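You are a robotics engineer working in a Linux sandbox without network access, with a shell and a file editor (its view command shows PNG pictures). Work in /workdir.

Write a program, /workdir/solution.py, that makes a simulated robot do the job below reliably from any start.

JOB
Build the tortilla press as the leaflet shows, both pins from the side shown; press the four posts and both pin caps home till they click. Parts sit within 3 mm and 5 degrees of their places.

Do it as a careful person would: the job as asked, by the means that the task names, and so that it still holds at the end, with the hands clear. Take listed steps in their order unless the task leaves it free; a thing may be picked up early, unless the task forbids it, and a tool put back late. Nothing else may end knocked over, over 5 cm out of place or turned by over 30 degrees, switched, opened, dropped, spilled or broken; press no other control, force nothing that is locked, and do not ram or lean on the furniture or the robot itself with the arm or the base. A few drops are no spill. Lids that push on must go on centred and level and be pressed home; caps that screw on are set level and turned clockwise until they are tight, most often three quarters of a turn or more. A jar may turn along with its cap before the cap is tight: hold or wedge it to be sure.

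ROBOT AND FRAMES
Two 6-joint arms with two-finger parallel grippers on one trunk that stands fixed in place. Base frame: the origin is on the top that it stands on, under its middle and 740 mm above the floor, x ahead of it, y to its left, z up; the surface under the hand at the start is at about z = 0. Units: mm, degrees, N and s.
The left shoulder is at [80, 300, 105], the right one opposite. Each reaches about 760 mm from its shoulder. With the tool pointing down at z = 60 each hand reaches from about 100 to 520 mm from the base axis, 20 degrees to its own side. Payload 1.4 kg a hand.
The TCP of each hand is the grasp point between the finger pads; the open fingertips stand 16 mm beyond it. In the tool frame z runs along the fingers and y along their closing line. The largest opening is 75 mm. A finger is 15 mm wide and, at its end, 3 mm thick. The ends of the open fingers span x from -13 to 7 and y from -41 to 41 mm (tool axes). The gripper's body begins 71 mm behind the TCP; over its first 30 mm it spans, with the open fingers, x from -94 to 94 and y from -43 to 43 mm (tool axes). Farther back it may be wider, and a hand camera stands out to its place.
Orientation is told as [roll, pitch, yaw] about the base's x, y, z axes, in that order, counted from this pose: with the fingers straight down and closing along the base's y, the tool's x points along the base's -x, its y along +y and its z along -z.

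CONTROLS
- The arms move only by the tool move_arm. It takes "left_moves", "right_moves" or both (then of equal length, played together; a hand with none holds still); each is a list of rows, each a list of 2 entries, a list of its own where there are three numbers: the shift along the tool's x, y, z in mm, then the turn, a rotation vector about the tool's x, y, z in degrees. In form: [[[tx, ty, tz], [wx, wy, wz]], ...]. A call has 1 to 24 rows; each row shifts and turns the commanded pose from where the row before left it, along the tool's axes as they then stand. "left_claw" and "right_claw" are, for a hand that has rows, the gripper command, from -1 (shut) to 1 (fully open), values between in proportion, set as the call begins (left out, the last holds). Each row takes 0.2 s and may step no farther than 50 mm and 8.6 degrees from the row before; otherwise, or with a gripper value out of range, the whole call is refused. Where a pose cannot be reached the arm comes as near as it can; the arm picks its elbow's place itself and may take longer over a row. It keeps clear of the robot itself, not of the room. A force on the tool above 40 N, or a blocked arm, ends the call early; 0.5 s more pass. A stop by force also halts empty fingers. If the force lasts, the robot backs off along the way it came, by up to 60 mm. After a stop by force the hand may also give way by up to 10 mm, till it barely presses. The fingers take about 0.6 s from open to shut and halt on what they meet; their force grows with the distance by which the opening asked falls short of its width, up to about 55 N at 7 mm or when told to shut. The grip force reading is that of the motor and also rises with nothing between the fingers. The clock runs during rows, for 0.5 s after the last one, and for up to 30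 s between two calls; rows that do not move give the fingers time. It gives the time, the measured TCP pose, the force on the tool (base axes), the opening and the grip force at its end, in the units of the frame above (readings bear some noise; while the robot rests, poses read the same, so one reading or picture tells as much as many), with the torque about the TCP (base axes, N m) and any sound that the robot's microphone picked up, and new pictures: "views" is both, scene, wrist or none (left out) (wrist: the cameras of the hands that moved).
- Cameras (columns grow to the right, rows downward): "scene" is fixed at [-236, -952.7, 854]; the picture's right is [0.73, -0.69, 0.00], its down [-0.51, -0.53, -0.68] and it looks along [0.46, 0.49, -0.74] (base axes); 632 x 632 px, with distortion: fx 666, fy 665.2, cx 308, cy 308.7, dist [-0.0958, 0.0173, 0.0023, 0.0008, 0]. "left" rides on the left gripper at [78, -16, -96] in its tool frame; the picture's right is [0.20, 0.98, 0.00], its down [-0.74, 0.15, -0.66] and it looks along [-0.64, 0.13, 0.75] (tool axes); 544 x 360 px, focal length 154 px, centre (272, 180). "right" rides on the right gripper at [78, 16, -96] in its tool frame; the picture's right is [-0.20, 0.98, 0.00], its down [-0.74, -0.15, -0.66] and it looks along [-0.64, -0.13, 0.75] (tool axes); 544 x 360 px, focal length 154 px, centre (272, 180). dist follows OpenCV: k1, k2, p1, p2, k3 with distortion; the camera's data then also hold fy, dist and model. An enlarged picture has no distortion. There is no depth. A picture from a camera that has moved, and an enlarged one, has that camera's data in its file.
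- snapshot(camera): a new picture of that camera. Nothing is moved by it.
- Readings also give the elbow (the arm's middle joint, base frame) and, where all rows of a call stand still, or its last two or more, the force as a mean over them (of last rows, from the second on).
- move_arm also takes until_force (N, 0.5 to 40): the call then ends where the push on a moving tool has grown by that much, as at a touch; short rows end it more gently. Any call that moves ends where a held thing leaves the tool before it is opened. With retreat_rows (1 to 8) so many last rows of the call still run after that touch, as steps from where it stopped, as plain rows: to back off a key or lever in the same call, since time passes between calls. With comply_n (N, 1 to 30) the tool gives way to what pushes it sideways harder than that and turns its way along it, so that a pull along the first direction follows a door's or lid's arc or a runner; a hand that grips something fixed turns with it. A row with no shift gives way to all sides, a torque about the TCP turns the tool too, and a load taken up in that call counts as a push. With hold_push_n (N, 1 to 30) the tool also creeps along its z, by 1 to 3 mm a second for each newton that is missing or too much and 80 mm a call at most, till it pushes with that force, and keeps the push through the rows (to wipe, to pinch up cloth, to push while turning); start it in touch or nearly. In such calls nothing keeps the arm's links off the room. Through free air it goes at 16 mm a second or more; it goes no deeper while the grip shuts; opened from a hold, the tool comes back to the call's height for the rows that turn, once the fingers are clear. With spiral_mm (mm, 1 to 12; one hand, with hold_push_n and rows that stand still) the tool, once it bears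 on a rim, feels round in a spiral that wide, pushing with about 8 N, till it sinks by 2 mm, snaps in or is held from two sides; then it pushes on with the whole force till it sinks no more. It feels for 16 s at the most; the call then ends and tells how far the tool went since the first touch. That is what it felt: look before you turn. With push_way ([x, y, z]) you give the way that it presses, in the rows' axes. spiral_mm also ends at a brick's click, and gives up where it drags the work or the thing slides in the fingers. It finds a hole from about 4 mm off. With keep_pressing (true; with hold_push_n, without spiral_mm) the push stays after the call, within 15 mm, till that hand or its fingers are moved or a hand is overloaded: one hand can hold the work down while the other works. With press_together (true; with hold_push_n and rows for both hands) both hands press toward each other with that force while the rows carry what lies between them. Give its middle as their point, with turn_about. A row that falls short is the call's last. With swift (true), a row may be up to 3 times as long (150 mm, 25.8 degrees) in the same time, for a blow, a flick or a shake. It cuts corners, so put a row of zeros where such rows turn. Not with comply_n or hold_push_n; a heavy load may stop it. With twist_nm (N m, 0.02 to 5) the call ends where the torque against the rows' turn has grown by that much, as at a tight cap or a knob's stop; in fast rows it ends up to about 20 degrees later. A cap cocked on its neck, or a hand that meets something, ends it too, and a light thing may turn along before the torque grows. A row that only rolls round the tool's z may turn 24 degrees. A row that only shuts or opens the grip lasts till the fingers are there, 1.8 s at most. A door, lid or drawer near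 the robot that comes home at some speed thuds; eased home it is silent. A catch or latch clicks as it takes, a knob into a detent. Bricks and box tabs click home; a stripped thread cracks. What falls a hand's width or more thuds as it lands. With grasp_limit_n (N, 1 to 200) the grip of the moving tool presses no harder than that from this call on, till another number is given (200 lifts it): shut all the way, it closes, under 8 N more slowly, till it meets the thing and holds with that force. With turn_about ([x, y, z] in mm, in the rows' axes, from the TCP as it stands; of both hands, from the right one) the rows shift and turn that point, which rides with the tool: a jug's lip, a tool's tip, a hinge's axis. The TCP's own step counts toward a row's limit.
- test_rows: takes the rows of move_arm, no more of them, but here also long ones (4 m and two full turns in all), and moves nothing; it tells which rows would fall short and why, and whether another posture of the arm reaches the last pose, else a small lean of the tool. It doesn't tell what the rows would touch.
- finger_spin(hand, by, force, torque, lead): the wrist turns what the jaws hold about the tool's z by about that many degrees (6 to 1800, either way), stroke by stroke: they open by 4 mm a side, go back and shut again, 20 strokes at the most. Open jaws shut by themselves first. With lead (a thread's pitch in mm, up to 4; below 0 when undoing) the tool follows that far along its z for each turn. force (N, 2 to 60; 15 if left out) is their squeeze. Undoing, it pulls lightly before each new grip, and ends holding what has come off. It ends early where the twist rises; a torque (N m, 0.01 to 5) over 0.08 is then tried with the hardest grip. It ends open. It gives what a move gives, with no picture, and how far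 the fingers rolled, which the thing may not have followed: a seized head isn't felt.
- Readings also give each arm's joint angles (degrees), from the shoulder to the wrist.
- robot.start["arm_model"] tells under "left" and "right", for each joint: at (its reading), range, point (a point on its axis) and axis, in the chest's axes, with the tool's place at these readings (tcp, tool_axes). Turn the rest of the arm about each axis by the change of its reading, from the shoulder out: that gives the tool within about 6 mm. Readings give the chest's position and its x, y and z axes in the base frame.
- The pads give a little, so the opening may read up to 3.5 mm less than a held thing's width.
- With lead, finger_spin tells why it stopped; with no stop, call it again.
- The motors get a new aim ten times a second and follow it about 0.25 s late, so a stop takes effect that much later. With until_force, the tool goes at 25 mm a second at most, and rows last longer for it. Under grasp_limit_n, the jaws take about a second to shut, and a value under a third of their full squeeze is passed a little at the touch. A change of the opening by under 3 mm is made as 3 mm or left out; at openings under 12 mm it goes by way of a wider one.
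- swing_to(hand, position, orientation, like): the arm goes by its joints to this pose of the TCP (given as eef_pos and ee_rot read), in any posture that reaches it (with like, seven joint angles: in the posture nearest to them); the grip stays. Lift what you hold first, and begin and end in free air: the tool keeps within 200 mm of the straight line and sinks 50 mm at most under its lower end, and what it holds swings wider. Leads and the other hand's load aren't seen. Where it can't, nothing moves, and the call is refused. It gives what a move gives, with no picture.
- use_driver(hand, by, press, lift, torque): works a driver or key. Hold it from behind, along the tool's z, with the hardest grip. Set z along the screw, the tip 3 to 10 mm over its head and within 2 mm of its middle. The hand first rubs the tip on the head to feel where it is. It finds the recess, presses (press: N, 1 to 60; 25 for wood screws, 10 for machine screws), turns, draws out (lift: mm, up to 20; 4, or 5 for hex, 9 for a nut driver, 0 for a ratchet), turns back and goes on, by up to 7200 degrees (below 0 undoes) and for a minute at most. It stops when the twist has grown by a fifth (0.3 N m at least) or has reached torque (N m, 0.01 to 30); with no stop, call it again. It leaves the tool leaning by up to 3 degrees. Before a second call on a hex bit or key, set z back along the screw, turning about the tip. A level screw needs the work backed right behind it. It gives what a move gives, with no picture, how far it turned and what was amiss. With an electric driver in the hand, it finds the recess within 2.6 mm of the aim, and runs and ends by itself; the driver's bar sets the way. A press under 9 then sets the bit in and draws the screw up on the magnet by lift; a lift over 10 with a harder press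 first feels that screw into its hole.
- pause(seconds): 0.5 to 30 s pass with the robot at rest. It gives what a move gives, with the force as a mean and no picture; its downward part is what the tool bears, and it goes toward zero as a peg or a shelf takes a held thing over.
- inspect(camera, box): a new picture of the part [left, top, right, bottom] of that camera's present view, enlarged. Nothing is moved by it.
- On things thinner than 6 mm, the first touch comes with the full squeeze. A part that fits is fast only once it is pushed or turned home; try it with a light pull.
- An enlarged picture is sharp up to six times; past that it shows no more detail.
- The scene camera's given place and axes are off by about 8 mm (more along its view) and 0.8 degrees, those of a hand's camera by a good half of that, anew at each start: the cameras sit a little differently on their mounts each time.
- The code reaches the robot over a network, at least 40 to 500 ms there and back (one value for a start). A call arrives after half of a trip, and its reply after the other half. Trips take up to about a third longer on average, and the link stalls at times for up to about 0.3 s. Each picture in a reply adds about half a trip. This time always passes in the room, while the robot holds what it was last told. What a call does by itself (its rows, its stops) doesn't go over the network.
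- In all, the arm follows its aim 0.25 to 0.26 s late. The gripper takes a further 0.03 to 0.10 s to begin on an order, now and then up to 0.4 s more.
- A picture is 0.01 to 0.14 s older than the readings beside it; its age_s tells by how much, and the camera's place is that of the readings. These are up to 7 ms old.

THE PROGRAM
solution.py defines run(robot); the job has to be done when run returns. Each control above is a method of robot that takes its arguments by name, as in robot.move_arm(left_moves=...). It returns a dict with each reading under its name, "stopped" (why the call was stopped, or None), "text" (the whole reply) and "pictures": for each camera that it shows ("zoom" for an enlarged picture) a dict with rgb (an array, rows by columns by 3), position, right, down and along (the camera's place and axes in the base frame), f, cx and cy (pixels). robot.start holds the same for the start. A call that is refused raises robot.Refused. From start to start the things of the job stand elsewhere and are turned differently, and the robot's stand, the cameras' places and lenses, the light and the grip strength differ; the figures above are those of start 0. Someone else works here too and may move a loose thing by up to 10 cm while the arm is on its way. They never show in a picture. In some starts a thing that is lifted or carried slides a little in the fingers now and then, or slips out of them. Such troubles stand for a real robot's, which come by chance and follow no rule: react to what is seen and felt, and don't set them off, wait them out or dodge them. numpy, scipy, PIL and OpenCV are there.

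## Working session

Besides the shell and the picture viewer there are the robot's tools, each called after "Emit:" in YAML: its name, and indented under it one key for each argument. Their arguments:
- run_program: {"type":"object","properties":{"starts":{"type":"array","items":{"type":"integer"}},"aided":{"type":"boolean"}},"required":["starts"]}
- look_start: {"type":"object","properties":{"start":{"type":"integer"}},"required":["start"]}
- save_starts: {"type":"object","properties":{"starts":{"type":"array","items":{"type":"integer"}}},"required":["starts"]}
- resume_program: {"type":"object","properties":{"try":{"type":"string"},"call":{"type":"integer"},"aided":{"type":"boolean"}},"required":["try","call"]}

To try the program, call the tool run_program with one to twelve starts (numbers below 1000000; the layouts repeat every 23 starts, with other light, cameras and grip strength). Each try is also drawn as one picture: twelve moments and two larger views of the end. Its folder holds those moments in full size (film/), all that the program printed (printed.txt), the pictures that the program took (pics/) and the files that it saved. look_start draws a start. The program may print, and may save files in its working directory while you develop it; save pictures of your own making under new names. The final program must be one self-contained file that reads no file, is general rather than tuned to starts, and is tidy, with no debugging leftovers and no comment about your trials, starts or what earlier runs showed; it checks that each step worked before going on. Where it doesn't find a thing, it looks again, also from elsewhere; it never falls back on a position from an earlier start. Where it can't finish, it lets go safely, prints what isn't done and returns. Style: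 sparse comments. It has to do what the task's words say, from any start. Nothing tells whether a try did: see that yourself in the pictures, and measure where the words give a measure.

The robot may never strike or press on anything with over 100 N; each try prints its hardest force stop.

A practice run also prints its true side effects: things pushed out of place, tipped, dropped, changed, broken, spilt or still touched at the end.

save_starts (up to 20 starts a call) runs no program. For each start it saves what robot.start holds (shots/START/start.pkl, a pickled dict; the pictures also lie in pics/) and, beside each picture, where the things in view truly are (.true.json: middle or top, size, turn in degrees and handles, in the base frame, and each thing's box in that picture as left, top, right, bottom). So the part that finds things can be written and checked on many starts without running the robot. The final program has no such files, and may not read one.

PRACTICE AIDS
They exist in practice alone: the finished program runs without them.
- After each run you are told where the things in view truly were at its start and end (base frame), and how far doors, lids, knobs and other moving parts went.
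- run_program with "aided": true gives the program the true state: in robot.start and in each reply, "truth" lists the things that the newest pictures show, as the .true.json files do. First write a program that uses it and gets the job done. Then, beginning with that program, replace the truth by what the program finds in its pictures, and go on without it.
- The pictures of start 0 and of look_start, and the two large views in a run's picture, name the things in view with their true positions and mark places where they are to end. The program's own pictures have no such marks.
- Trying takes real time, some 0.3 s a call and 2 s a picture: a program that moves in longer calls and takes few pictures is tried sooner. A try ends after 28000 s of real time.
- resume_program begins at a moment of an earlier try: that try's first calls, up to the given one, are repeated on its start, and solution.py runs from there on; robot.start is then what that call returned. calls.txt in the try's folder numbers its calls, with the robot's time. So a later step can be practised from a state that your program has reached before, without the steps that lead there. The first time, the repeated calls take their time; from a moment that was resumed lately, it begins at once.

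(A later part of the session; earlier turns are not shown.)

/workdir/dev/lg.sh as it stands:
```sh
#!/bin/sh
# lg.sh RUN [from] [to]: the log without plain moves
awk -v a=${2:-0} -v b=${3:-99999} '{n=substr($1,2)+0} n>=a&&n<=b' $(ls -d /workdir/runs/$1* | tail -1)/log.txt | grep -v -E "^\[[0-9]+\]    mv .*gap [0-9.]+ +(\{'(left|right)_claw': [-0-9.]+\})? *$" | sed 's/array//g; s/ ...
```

View /workdir/runs/029_start76/film.png

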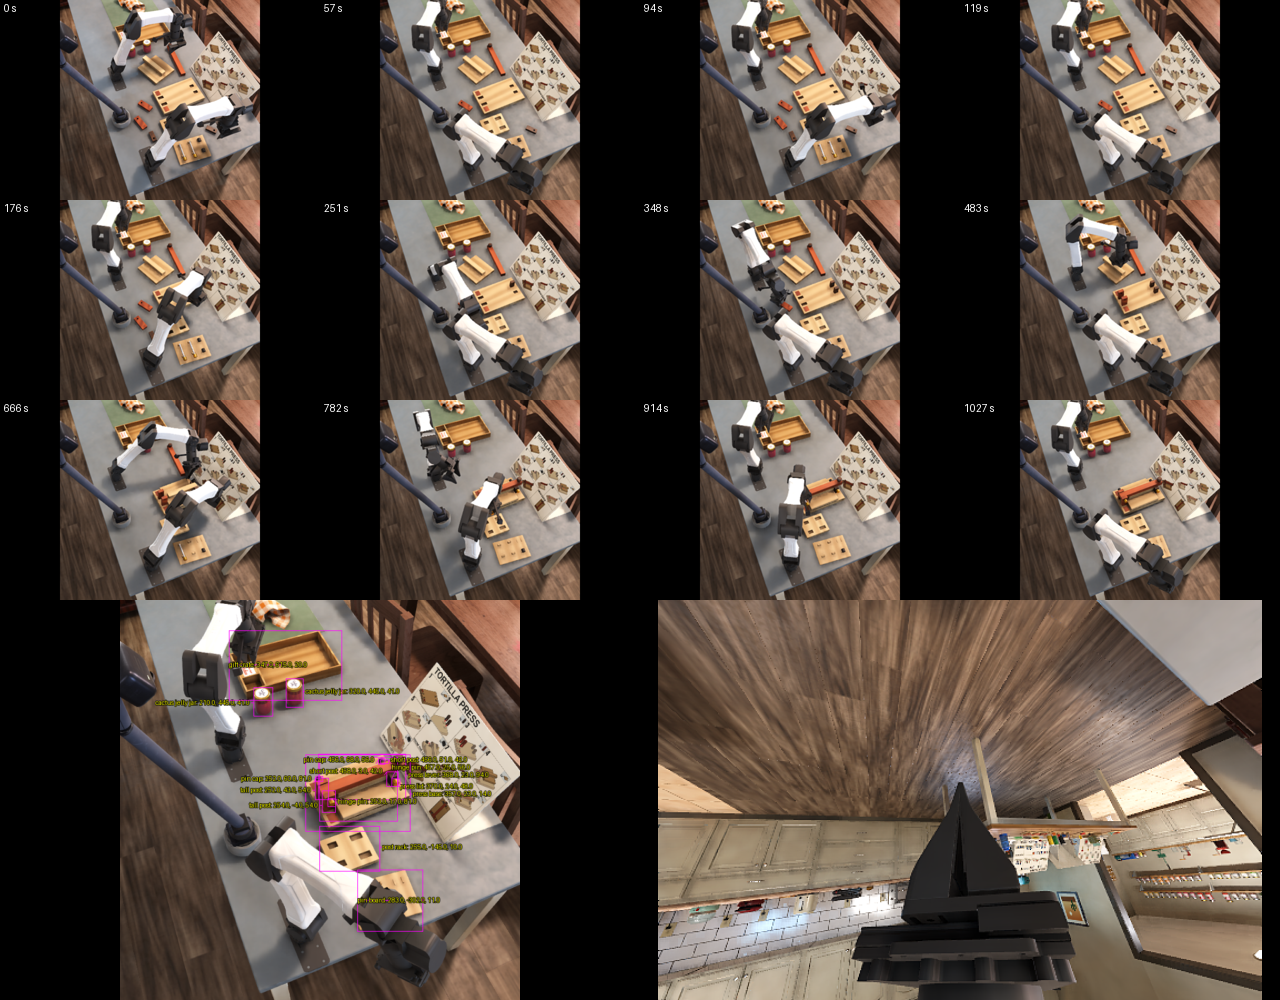

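```bash
cd /workdir; grep -n "checkpoint" runs/029_start76/log.txt | tail -9 | tr '\n' ' '; echo; sh dev/lg.sh 029_start76 590 725 170 | grep -v "obs" | head -64
```

```text
517:[553] checkpoint lay 519:[553] checkpoint lay 554:[589] checkpoint fit_pin 652:[701] checkpoint fit_pin 653:[701] checkpoint review 656:[706] checkpoint lay 672:[722] checkpoint fit_cap 741:[789] checkpoint review 746:[798] checkpoint lay 
[590] plan pin 7.6 0.4s | r w18/29 tilt -10>-10 to [274. -42. 92.]
[607] pin [ -1.5 -92.6 33.7] [ -1.2 -92.6 33. ] [-1.8 -1.9 -1.6] [374.74 22.59]
[611] pin [ -1.4 -82.3 -1.3] [ -0.8 -82.3 -2.2] [-1.7 -2.3 -2.2] [374.53 22.91]
[614] pin [ 2.2 -81. 0.4] [ 2.2 -81. 0. ] [-1.7 -3.4 -2.4] [374.37 23.17]
[617] pin [ 0.3 -82.6 0.2] [ -3.3 -82.7 2.3] [-2.2 -3.7 -2.5] [374.35 23.4 ]
[620] pin [ -1.3 -78.6 -0.3] [ -1.7 -78.6 0.7] [-1.4 -3.2 -2.4] [374.35 23.4 ]
[623] pin [ -0.4 -80.9 -0.1] [ -0.5 -80.9 0.3] [-2.1 -3.4 -1.2] [374.36 23.18]
[626] pin [ -0.4 -77. 0.6] [ 0.6 -77.1 -3.5] [-0.9 -6.8 -1.8] [373.44 24.95]
[630] pin [ -1.2 -76.8 0.1] [ -0.3 -76.9 -3.7] [-1.2 -5.4 -0.5] [373.52 25.2 ]
[634] pin [ -1.4 -77. -0.5] [ -0.4 -77.1 -4.5] [-1.4 -6.6 -2.9] [373.36 25.09]
[638] pin [ -1.8 -68.2 -0.8] [ -1.4 -68.2 -1.8] [-0.7 -0.9 -1.5] [374.09 23.67]
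[641] pin [ -1.5 -55. -1.6] [ -1.5 -55. -2.7] [-2.1 -3.4 -3.1] [373.83 24.15]
[644] pin [ -1.3 -40.6 -1.1] [ -0.9 -40.6 -1.8] [-2.4 -2.8 -3.3] [373.64 24.19]
[647] pin [ -0.8 -28.3 -0.9] [ -0.3 -28.3 -1.9] [-2.2 -4.7 -1.7] [373.47 24.76]
[650] pin [ -1.3 -24.6 -0.4] [ -1.2 -24.7 -3. ] [-2.3 -6.2 -0.3] [373.19 25.49]
[654] pin [ -1.2 -24.6 -0.2] [ -1.1 -24.6 -3.4] [-3.3 -5.6 -1.6] [373.19 25.67]
[658] pin [ -1.2 -24.5 0. ] [ -1.2 -24.6 -3.1] [-0.7 -6.7 -0.1] [373.11 25.98]
[662] pin [ -1.1 -23. -0.2] [ -1.3 -23. -2.7] [-2.6 -5.3 -2.2] [373.2 25.86]
[666] pin [ -1. -20.5 -0.3] [ -1.3 -20.5 -1.9] [-1.6 -4.3 -0.9] [373.48 25.52]
[669] pin [ -0.8 -20.6 -1.2] [ -1.2 -20.6 1.7] [0. 6.8 2.8] [374.95 23.3 ]
[673] pin [ -1. -21.4 -1.1] [ -1.4 -21.4 0.6] [1.8 4.6 2.4] [374.74 23.89]
[677] pin [ -1. -21.5 -1.1] [ -1.3 -21.5 0.4] [-2.2 1. -0.7] [374.77 23.97]
[681] pin [ -1. -21.4 -1. ] [ -1.3 -21.4 0.7] [0.5 2.4 0.2] [374.58 23.86]
[685] pin [ -0.9 -22. -1.3] [ -1.2 -22. 0.2] [-2.4 0.8 0. ] [375.03 23.86]
[687] TROUBLE the pin does not go through ['attempt:2268', 'g:2469', 'fit_pin:2187']
[701] examined (1797, 1769) 3s []
[701] checkpoint fit_pin
[701] checkpoint review
[706] checkpoint lay
[706] lay lever [0.4 1.3 0.7] [ 0.4 -1.1]
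[706] plan pin 7.8 0.0s | r w18/29 tilt -18>-18 to [272. -41. 92.]
[720] pin [ -1.1 -17. 0.1] [ 1.1 -17.1 -0.5] [-1. -4.2 0.7] [374. 23.74]
[722] checkpoint fit_cap
[722] plan pin 7.1 0.0s | r w0/0 tilt 10>10 to [273. -34. 94.]
[722] plan cap 16.7 2.1s | r w18/29 tilt 0>-30 to [281. 156. 20.] | l w18/29 tilt -40>-40 to [268. 71. 91.]
```

```bash
cd /workdir; grep -n "TROUBLE" runs/029_start77/log.txt | cut -c1-200; n=$(grep TROUBLE runs/029_start77/log.txt | sed 's/\[\([0-9]*\)\].*/\1/'); sh dev/lg.sh 029_start77 $((n-30)) $((n+62)) 190 | head -50; grep -h "refused\|out of reach" runs/029*/log.txt | cut -c1-250
```

```text
541:[565] TROUBLE the base is not seen where it was expected ['attempt:2268', 'g:2469', 'fit_cap:2204', 'fetch:1940', 'put_down:1874', 'observe2:2353', 'observe:996']
[535] obs rw ['0.84 0.84 0.87 base'] base: [-0.1 0.4 -0. 0.1 0. 0. ] pin: [-0. -0. 0. 0. -0. -0.]
[535] pin [ 0.2 -26.4 0.7] [ 0.4 -26.4 0.7] [ 0.5 -2. 1.6] [ 323.39 -221.08]
[538] obs rw ['0.83 0.83 0.86 base'] base: [-0.5 -0.1 -0.1 0. 0.1 -0. ] pin: [ 0. -0. 0. 0. 0. -0.]
[538] pin [ -0. -13. -0.] [ -0.1 -13. -0.3] [ 0.7 -1.3 1.7] [ 323.18 -221.29]
[540] checkpoint fit_cap
[544] plan pin 7.2 1.1s | r w0/0 tilt -11>-11 to [ 215. -270. 94.]
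[547] plan cap 16.2 2.8s | r w18/29 tilt 0>0 to [330. -82. 22.] | l w18/29 tilt -40>-40 to [ 222. -164. 91.]
[552] obs r ['1.71 0.85 0.85 cap'] board: [-0.9 -2. -1.8 -0.1 0.2 0.2] cap: [ 4.1 -3.3 -1.9 -0.1 0.3 0.5]
[555] obs r ['1.81 0.84 0.84 cap'] board: [ 0.7 0.3 0.2 -0.1 -0.1 0.2] cap: [ 1. 0.4 0.3 -0.2 -0. 0.1]
[565] obs r ['0.85 0.00 0.00 base', '0.85 0.00 0.00 base', '0.85 0.00 0.00 base'] base: [ 0. -0. -0. -0. -0. 0.] cap: [-0. 0. 0. 0. 0. 0.]
[565] TROUBLE the base is not seen where it was expected ['attempt:2268', 'g:2469', 'fit_cap:2204', 'fetch:1940', 'put_down:1874', 'observe2:2353', 'observe:996']
[581] sight base 0.99 0.57 1 [ 332. -221. 59.]
[581] sight cap 0.95 0.75 1 [ 344. -567. 18.]
[581] examined (1217, 1525) 19s [('pin', 221, -227), ('pin', 426, -229), ('cap', 429, -185), ('lid', 339, -221), ('lever', 337, -220), ('base', 326, -221), ('cap', 344, -567)]
[581] checkpoint fit_cap
[585] plan pin 7.2 8.4s | r w0/0 tilt -11>-11 to [ 217. -268. 94.]
[588] plan cap 17.3 3.5s | r w18/29 tilt 0>0 to [256. -76. 22.] | l w18/29 tilt -40>-40 to [ 226. -161. 91.]
[591] obs r ['1.82 0.86 0.86 cap'] board: [-0.3 -0.6 -1.6 -0. 0.2 0.2] cap: [ 5. -0.6 -1.8 -0.1 0.2 0.4]
[595] obs r ['1.83 0.86 0.86 cap'] board: [-0.4 -0.8 -0. -0.1 0. -0.1] cap: [-0.4 -1. -0. -0.1 0. -0.1]
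[605] obs r ['1.82 0.85 0.85 cap'] base: [-0.1 -1.7 0. -0.1 0. 0.9] cap: [-0.6 -0. 0.2 0.2 0.1 -0.1]
[608] obs r ['1.68 0.80 0.80 cap'] base: [ 0.3 0.1 0.1 0. -0. 0.1] cap: [ 0.1 -0. -0. 0. -0. -0. ]
[612] test ('l', 1) m and 47.0 degrees; no clear posture reaches the last pose from here; it does with the tool turned by [-1.0, -24.0, 18.0] degrees about the base axes)
[613] test ('l', 1) m and 46.0 degrees; no clear posture reaches the last pose from here; it does with the tool turned by [-3.0, -24.0, 18.0] degrees about the base axes)
[614] test ('l', 1) ould fall short: row 1 (row 1: the arm would meet the other arm; short by 212.0 mm and 47.0 degrees; no clear posture reaches the last pose from here)
[615] test ('l', 1) m and 45.0 degrees; no clear posture reaches the last pose from here; it does with the tool turned by [-1.0, -22.0, 20.0] degrees about the base axes)
[616] test ('l', 1) ould fall short: row 1 (row 1: the arm would meet the other arm; short by 204.0 mm and 45.0 degrees; no clear posture reaches the last pose from here)
[617] test ('l', 1) m and 41.0 degrees; no clear posture reaches the last pose from here; it does with the tool turned by [-3.0, -22.0, 20.0] degrees about the base axes)
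[618] test ('l', 1) m and 43.0 degrees; no clear posture reaches the last pose from here; it does with the tool turned by [-4.0, -24.0, 18.0] degrees about the base axes)
[619] test ('l', 1) ould fall short: row 1 (row 1: the arm would meet the other arm; short by 213.0 mm and 48.0 degrees; no clear posture reaches the last pose from here)
[620] test ('l', 1) m and 44.0 degrees; no clear posture reaches the last pose from here; it does with the tool turned by [-1.0, -21.0, 22.0] degrees about the base axes)
[621] test ('l', 1) mm and 43.0 degrees; no clear posture reaches the last pose from here; it does with the tool turned by [-3.0, -12.0, 9.0] degrees about the base axes)
[622] test ('l', 1) m and 42.0 degrees; no clear posture reaches the last pose from here; it does with the tool turned by [-5.0, -22.0, 20.0] degrees about the base axes)
[623] test ('l', 1) ould fall short: row 1 (row 1: the arm would meet the other arm; short by 205.0 mm and 46.0 degrees; no clear posture reaches the last pose from here)
[624] test ('l', 1) ould fall short: row 1 (row 1: the arm would meet the other arm; short by 215.0 mm and 48.0 degrees; no clear posture reaches the last pose from here)
[625] test ('l', 1) mm and 42.0 degrees; no clear posture reaches the last pose from here; it does with the tool turned by [-4.0, -12.0, 9.0] degrees about the base axes)
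[626] test ('l', 1) m and 40.0 degrees; no clear posture reaches the last pose from here; it does with the tool turned by [-3.0, -20.0, 22.0] degrees about the base axes)
[627] test ('l', 1) ould fall short: row 1 (row 1: the arm would meet the other arm; short by 196.0 mm and 45.0 degrees; no clear posture reaches the last pose from here)
[346]    mv r 5 t 562.9 [324.9, -268.9, 187.1] F [-2.2, -0.7, -2.8] gap 0.0   ['right hand out of reach, approached as far as the arm can: row 5 (row 5: joint 4 at its end (1 is at the shoulder); short by 5.0 mm and 0.0 degrees)']
[383]    mv l 5 t 592.7 [337.0, 58.4, 110.9] F [0.0, 0.5, -0.9] gap 45.9   ['left hand out of reach, approached as far as the arm can: row 5 (row 5: joint 4 at its end (1 is at the shoulder); short by 5.0 mm and 0.0 degrees)']
```

```bash
cd /workdir; ls; wc -l src/*
```

```text
dev
pics
runs
shots
solution.py
src
start0
    67 src/a_geom.py
    49 src/b_kin.py
   236 src/c_shapes.py
   233 src/d_vision.py
   228 src/e_arm.py
   379 src/f_cell.py
   377 src/g_find.py
   165 src/h_plan.py
   540 src/i_job.py
     9 src/j_run.py
  2283 total
```

```bash
cd /workdir; cat src/a_geom.py src/b_kin.py src/c_shapes.py
```

```text
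from collections import namedtuple
from functools import lru_cache

import cv2
import numpy as np
from scipy.spatial import ConvexHull
from scipy.spatial.transform import Rotation

X, Y, Z = np.eye(3)
DOWN = np.diag([-1.0, 1.0, -1.0])


def unit(v):
    v = np.asarray(v, float)
    return v / max(np.linalg.norm(v), 1e-12)


def rot(vec_deg):
    return cv2.Rodrigues(np.radians(np.asarray(vec_deg, float)))[0]


def rotvec(R):
    return Rotation.from_matrix(R).as_rotvec(degrees=True)


def pose(R=None, p=(0, 0, 0)):
    T = np.eye(4)
    if R is not None:
        T[:3, :3] = R
    T[:3, 3] = p
    return T


def shift(x=0.0, y=0.0, z=0.0):
    return pose(None, (x, y, z))


def inv(T):
    return pose(T[:3, :3].T, -T[:3, :3].T @ T[:3, 3])


def apply(T, P):
    return np.asarray(P, float) @ T[:3, :3].T + T[:3, 3]


def flat(x, y, yaw, z=0.0):
    return pose(rot(Z * yaw), (x, y, z))


def about(point, turn):
    return shift(*point) @ pose(rot(turn)) @ shift(*np.negative(point))


def heading(v):
    return np.degrees(np.arctan2(v[1], v[0]))


def wrap(a):
    return (a + 180.0) % 360.0 - 180.0


def apart(A, B):
    return np.linalg.norm(A[:3, 3] - B[:3, 3]), np.linalg.norm(rotvec(A[:3, :3].T @ B[:3, :3]))


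def between(A, B, s):
    return pose(A[:3, :3] @ rot(s * rotvec(A[:3, :3].T @ B[:3, :3])), A[:3, 3] + s * (B[:3, 3] - A[:3, 3]))


class Chain:
    """Closed-form kinematics; joints are swing, shoulder, elbow, pitch, side tilt and roll."""
    LOW = np.array([-140.0, -70.0, 24.0, -87.0, -72.0, -117.0])
    HIGH = np.array([140.0, 115.0, 165.0, 87.0, 72.0, 117.0])

    def __init__(self, model, chest):
        P = np.array(model["point"]) + chest
        at, axes = model["at"], np.array(model["tool_axes"]).T
        self.foot = np.array([P[0, 0], P[0, 1], P[1, 2]])
        self.out = np.linalg.norm(P[1, :2] - P[0, :2])
        self.upper, self.fore = np.linalg.norm(P[3] - P[1]), np.linalg.norm(P[4] - P[3])
        self.bend = at[3] - np.degrees(np.arccos(unit(P[3] - P[1]) @ unit(P[4] - P[3])))
        roll = unit(model["axis"][6])
        wrist = P[6] + roll * ((P[5] - P[6]) @ roll)
        self.link = np.linalg.norm(wrist - P[4])
        self.wrist = axes.T @ (wrist - np.array(model["tcp"]) - chest)

    def joints(self, T):
        """Takes one pose or many; one that is too far gives an elbow below its range."""
        w = T[..., :3, :3] @ self.wrist + T[..., :3, 3] - self.foot
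        swing = np.arctan2(w[..., 1], w[..., 0])
        cos, sin = np.cos(swing)[..., None], np.sin(swing)[..., None]
        radial, across, up = cos * T[..., 0, :3] + sin * T[..., 1, :3], cos * T[..., 1, :3] - sin * T[..., 0, :3], T[..., 2, :3]
        pitch = np.arctan2(-radial[..., 2], -up[..., 2]) + np.pi
        r = np.hypot(w[..., 0], w[..., 1]) - self.out - self.link * np.sin(pitch)
        h = w[..., 2] - self.link * np.cos(pitch)
        c = (r * r + h * h - self.upper ** 2 - self.fore ** 2) / (2 * self.upper * self.fore)
        elbow = np.where(c < 1, np.arccos(np.clip(c, -1, 1)), 1 - c)
        shoulder = np.arctan2(r, h) - np.arctan2(self.fore * np.sin(elbow), self.upper + self.fore * np.cos(elbow))
        level = radial * np.cos(pitch)[..., None] - up * np.sin(pitch)[..., None]
        tilt, roll = np.arcsin(np.clip(across[..., 2], -1, 1)), np.arctan2(-level[..., 1], level[..., 0])
        q = np.degrees(np.stack([swing, shoulder, elbow, pitch - shoulder - elbow, tilt, roll], -1))
        return q + [0, 0, self.bend, -self.bend, 0, 0]

    def slack(self, q):
        return np.minimum(q - self.LOW, self.HIGH - q).min(-1)

    def bones(self, q):
        swing, a, b, c = np.radians([q[0], q[1], q[1] + q[2] - self.bend, q[1] + q[2] + q[3]])
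        radial = np.array([np.cos(swing), np.sin(swing), 0])
        steps = [self.foot + radial * self.out]
        steps += [n * (radial * np.sin(t) + Z * np.cos(t)) for n, t in ((self.upper, a), (self.fore, b), (self.link, c))]
        return np.cumsum(steps, axis=0)

    def tool(self, q):
        R = rot(Z * q[0]) @ rot(Y * (q[1] + q[2] + q[3])) @ rot(-X * q[4]) @ rot(Z * q[5])
        return pose(R, self.bones(q)[3] - R @ self.wrist)


class Shape:
    """Edges to be seen, and convex solids that hide things and stand in the way."""
    STEP = 0.7

    def __init__(self):
        self.edges = np.zeros((0, 13))
        self.solids, self.rods = [], []

    def add(self, P, D, n1, n2, weight):
        parts = [np.broadcast_to(v, P.shape) for v in (P, D, n1, n2)]
        self.edges = np.vstack([self.edges, np.hstack(parts + [np.full((len(P), 1), weight)])])

    def line(self, a, b, n1, n2, weight=1.0):
        a, b = np.array(a, float), np.array(b, float)
        s = np.arange(0.4, np.linalg.norm(b - a) - 0.3, self.STEP)
        if weight:
            self.add(a + np.outer(s, unit(b - a)), unit(b - a), n1, n2, weight)
        return self

    def patch(self, x, y, z, length, width, weight=1.0):
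        C = [(x + a * length / 2, y + b * width / 2, z) for a, b in ((1, 1), (-1, 1), (-1, -1), (1, -1))]
        for i in range(4):
            self.line(C[i - 1], C[i], Z, Z, weight)
        return self

    def ring(self, centre, normal, radius, rim=False, weight=1.0):
        radial = spokes(normal, int(2 * np.pi * radius / self.STEP))
        self.add(centre + radius * radial, np.cross(normal, radial), normal, radial if rim else normal, weight)
        return self

    def solid(self, corners):
        self.solids.append(Solid(corners))
        return self

    def box(self, lo, hi, under=0.0):
        ends = np.array([lo, hi], float)
        for k in range(3):
            i, j = (k + 1) % 3, (k + 2) % 3
            for si in (0, 1):
                for sj in (0, 1):
                    ab = ends.copy()
                    ab[:, i], ab[:, j] = ends[si, i], ends[sj, j]
                    n1, n2 = np.eye(3)[i] * (2 * si - 1), np.eye(3)[j] * (2 * sj - 1)
                    self.line(ab[0], ab[1], n1, n2, under if n1[2] + n2[2] < 0 else 1.0)
        return self.solid(corners_of(lo, hi))

    def rod(self, a, b, ra, rb=None):
        a, b, rb = np.array(a, float), np.array(b, float), rb or ra
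        self.rods.append((a, b, ra, rb))
        radial = spokes(unit(b - a), 12)
        return self.solid(np.vstack([a + ra * radial, b + rb * radial]))

    def joined(self, other, T):
        s, e = Shape(), other.edges
        turned = [e[:, k:k + 3] @ T[:3, :3].T for k in (3, 6, 9)]
        s.edges = np.vstack([self.edges, np.hstack([apply(T, e[:, :3])] + turned + [e[:, 12:]])])
        s.solids = self.solids + [Solid(apply(T, b.corners)) for b in other.solids]
        s.rods = self.rods + [(apply(T, a), apply(T, b), ra, rb) for a, b, ra, rb in other.rods]
        return s

    def corners(self):
        return np.vstack([s.corners for s in self.solids])

    def outline(self, eye):
        e = self.edges
        ray = eye - e[:, :3]
        ray /= np.linalg.norm(ray, axis=1, keepdims=True)
        f1, f2 = (ray * e[:, 6:9]).sum(1), (ray * e[:, 9:12]).sum(1)
        drawn = (e[:, 6:9] == e[:, 9:12]).all(1)
        keep = np.maximum(f1, f2) > np.where(drawn, 0.2, 0.0)
        weight = e[:, 12] * np.where(~drawn & (np.minimum(f1, f2) > 0), 0.6, 1.0)
        P, D, W = [e[keep, :3]], [e[keep, 3:6]], [weight[keep]]
        for a, b, ra, rb in self.rods:
            axis, length = unit(b - a), np.linalg.norm(b - a)
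            along = (eye - a) @ axis
            off = eye - a - along * axis
            c = (ra + (rb - ra) * along / length) / max(np.linalg.norm(off), 1e-6)
            s = np.arange(0.3, length, self.STEP)[:, None] / length
            for side in (-1, 1) if abs(c) < 0.95 else ():
                n = c * unit(off) + side * np.sqrt(1 - c * c) * np.cross(axis, unit(off))
                p, q = a + ra * n, b + rb * n
                P.append(p + s * (q - p))
                D.append(np.tile(unit(q - p), (len(s), 1)))
                W.append(np.ones(len(s)))
        return np.vstack(P), np.vstack(D), np.concatenate(W)


class Solid:
    def __init__(self, corners):
        self.corners = np.array(corners, float)
        planes = np.unique(ConvexHull(self.corners).equations.round(4), axis=0)
        self.normals, self.offsets = planes[:, :3], planes[:, 3]
        self.centre = self.corners.mean(0)
        self.radius = np.linalg.norm(self.corners - self.centre, axis=1).max()

    def distance(self, P):
        return (P @ self.normals.T + self.offsets).max(-1)

    def hides(self, eye, P, margin):
        a = eye @ self.normals.T + self.offsets - margin
        slope = P @ self.normals.T + self.offsets - margin - a
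        t = -a / np.where(np.abs(slope) < 1e-9, 1e-9, slope)
        enter, leave = np.where(slope <= -1e-9, t, 0).max(1), np.where(slope > -1e-9, t, 1).min(1)
        return np.maximum(enter, 0) < np.minimum(leave, 1)


def corners_of(lo, hi):
    return np.array([(x, y, z) for x in (lo[0], hi[0]) for y in (lo[1], hi[1]) for z in (lo[2], hi[2])], float)


def spokes(axis, n):
    u = unit(np.cross(axis, Z if abs(axis[2]) < 0.9 else X))
    t = np.arange(n)[:, None] * 2 * np.pi / n
    return np.cos(t) * u + np.sin(t) * np.cross(axis, u)


# Every part has the axes that it has in the built press: x from the red marks to the hinge, z up.
DECK, SOCKET_DEPTH, POST_Y = 26.8, 14.8, 23.7
HINGE_X, FULCRUM_X = 100.0, -104.0
BORE, PLATE = 4.6, 18.0
PIN_PLACES, CAP_PLACES = ((0.3, -41.7, 22.3), (-54.7, -41.7, 22.3)), ((53.4, 35, 17.5), (53.4, -25, 17.5))


def base_shape():
    s = Shape().box((-130, -81.7, 0), (130, 81.7, DECK))
    for side in (-1, 1):
        s.patch(HINGE_X, side * POST_Y, DECK, 24.8, 16.8, 2.0)
        s.patch(FULCRUM_X, side * POST_Y, DECK, 32.8, 16.8, 2.0)
        s.patch(-107, side * 58, DECK + 0.5, 26, 32, 2.0)
    return s


def post_shape(width, height):
    w = width / 2
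    s = Shape().box((-w, -8, 1.5), (w, 8, height), under=0.4)
    foot = corners_of((1.5 - w, -6.5, 0), (w - 1.5, 6.5, 0))[[0, 2, 6, 4]]
    for i in range(4):
        s.line(foot[i - 1], foot[i], -Z, unit(unit(foot[i - 1] + foot[i]) - Z))
    for side in (-1, 1):
        s.ring(np.array([0, 8 * side, height - 15]), side * Y, BORE, weight=2.0)
    return s.solid(np.vstack([foot, corners_of((-w, -8, 1.5), (w, 8, 1.5))[::2]]))


def lid_shape():
    s = Shape().box((-86.3, -79.8, 0), (86, 79.8, PLATE)).box((-70, -15, PLATE), (112, 15, 42))
    for side in (-1, 1):
        s.ring(np.array([HINGE_X, 15 * side, 30]), side * Y, BORE, weight=2.0)
    return s


def lever_shape():
    s = Shape().box((-120, -15, 0), (141, 15, 24))
    for side in (-1, 1):
        s.ring(np.array([FULCRUM_X, 15 * side, 12]), side * Y, BORE, weight=2.0)
    knob = 125 * X
    return s.rod(knob + 36 * Z, knob + 42 * Z, 14.4).ring(knob + 42 * Z, Z, 14.4, True).solid(beam(knob + 24 * Z, knob + 49 * Z, 8))


def pin_shape():
    s = Shape().rod(-8 * Y, 7.6 * Y, 8.9).rod(7.6 * Y, 79 * Y, 4).rod(79 * Y, 84 * Y, 4, 1.5)
    return s.ring(-8 * Y, -Y, 8.8, True).ring(7.6 * Y, Y, 8.8, True).ring(84 * Y, Y, 1.5, True)


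def cap_shape():
    s, radial = Shape().rod(-9 * Y, 7.6 * Y, 8.85).rod(7.6 * Y, 9 * Y, 8.85, 7.45), spokes(Y, 80)
    s.add(7.6 * Y + 8.85 * radial, np.cross(Y, radial), (radial + Y) / 2 ** 0.5, radial, 0.7)
    return s.ring(-9 * Y, -Y, 8.85, True).ring(9 * Y, Y, 7.45, True).ring(-9 * Y, -Y, 5.35, weight=0.5)


def rack_shape():
    s = Shape().box((-65, -55, 0), (65, 55, 20))
    for side in (-1, 1):
        s.patch(35, 30 * side, 20, 33.8, 17.8).patch(-35, 30 * side, 20, 25.8, 17.8)
    return s


def board_shape():
    s = Shape().box((-85, -62, 0), (85, 62, 8))
    for x, y, _ in PIN_PLACES:
        s.solid(corners_of((x - 9, y + 15, 8), (x + 9, y + 21, 20))).solid(corners_of((x - 9, y + 80, 8), (x + 9, y + 88, 20)))
    for x, y, _ in CAP_PLACES:
        s.solid(corners_of((x - 13, y - 6.5, 8), (x + 13, y + 6.5, 13)))
    return s


def crate_shape():
    return Shape().box((-173.5, -104, 0), (173.5, 104, 40))


def jar_shape():
    return Shape().rod(8 * Z, 64 * Z, 27).solid(beam(0 * Z, 8 * Z, 24)).rod(72 * Z, 81 * Z, 26).ring(81 * Z, Z, 25.5, True).ring(72 * Z, Z, 26).ring(6 * Z, Z, 26.5)


def leaflet_shape():
    C = np.array([(-99, -210, 1), (-99, 210, 1), (56, 210, 265), (56, -210, 265)], float)
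    s, front = Shape(), unit((-264, 0, 155))
    for i in range(4):
        s.line(C[i - 1], C[i], front, front)
    return s.solid(np.vstack([C, C * (1, 1, 0)]))


def beam(a, b, radius):
    radial = radius * spokes(unit(np.subtract(b, a)), 8)
    return np.vstack([a + radial, b + radial])


@lru_cache(maxsize=None)
def finger_shape(side):
    s, m, out = Shape(), np.array([1.0, side, 1.0]), side * Y
    back = m * [(5.5, 3, 15.7), (6.3, 7.2, -11.5), (7, 18.7, -40)]
    s.line(back[0], back[1], X, out).line(back[1], back[2], X, out).line(m * (5.5, 0, 15.7), back[0], X, Z, 4.0)
    s.line(m * (4, 0, 16), m * (-5.5, 0, 16), Z, -out, 2.0).line(m * (-5.5, 0, 16), m * (-34, 0.5, -20), unit(Z - X), -out)
    tip = [(6, 0, 16), (-6.5, 0, 16), (6, 3, 16), (-6.5, 3, 16)]
    knee = [(6.5, 0.5, -11.5), (-31, 0.5, -11.5), (6.5, 7.2, -11.5), (-31, 7.2, -11.5)]
    heel = [(8, 1, -44), (8, 21, -44), (-72, 1, -42), (-72, 20, -42)]
    return s.solid(m * (tip + knee)).solid(m * (knee + heel)).solid(m * corners_of((-92, 0, -60), (8, 24, -44)))


def gripper_shape(gap):
    s = Shape().joined(finger_shape(1), shift(0, gap / 2)).joined(finger_shape(-1), shift(0, -gap / 2))
    return s.solid(corners_of((-94, -43, -76), (4, 43, -56))).solid(beam((-44, 0, -76), (-44, 0, -195), 32))


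@lru_cache(maxsize=None)
def gripper_balls(gap, camera_y):
    """The gripper as balls (x, y, z, radius); those of the fingertips come first."""
    rows = []
    for z, back, thick in ((16, -6.5, 3), (9, -13, 4), (1, -20, 5.3), (-11, -31, 7.2), (-22, -45, 12), (-33, -60, 16), (-45, -92, 22), (-58, -92, 24)):
        for x in np.linspace(back, 6.5, int(np.ceil((6.5 - back) / 11)) + 1):
            rows += [(x, side * (gap / 2 + y), z, 0) for side in (-1, 1) for y in (0, thick)]
    rows += [(x, y, -68, 11) for x in np.linspace(-83, -7, 5) for y in np.linspace(-33, 33, 5)]
    rows += [(-44, 0, z, 31) for z in range(-90, -181, -22)] + [(-82, 0, -90, 18)]
    rows += [(x, camera_y * x / 78, -103, 7) for x in range(0, 70, 12)] + [(78, camera_y, -96, 18)]
    return np.array(rows, float)
```

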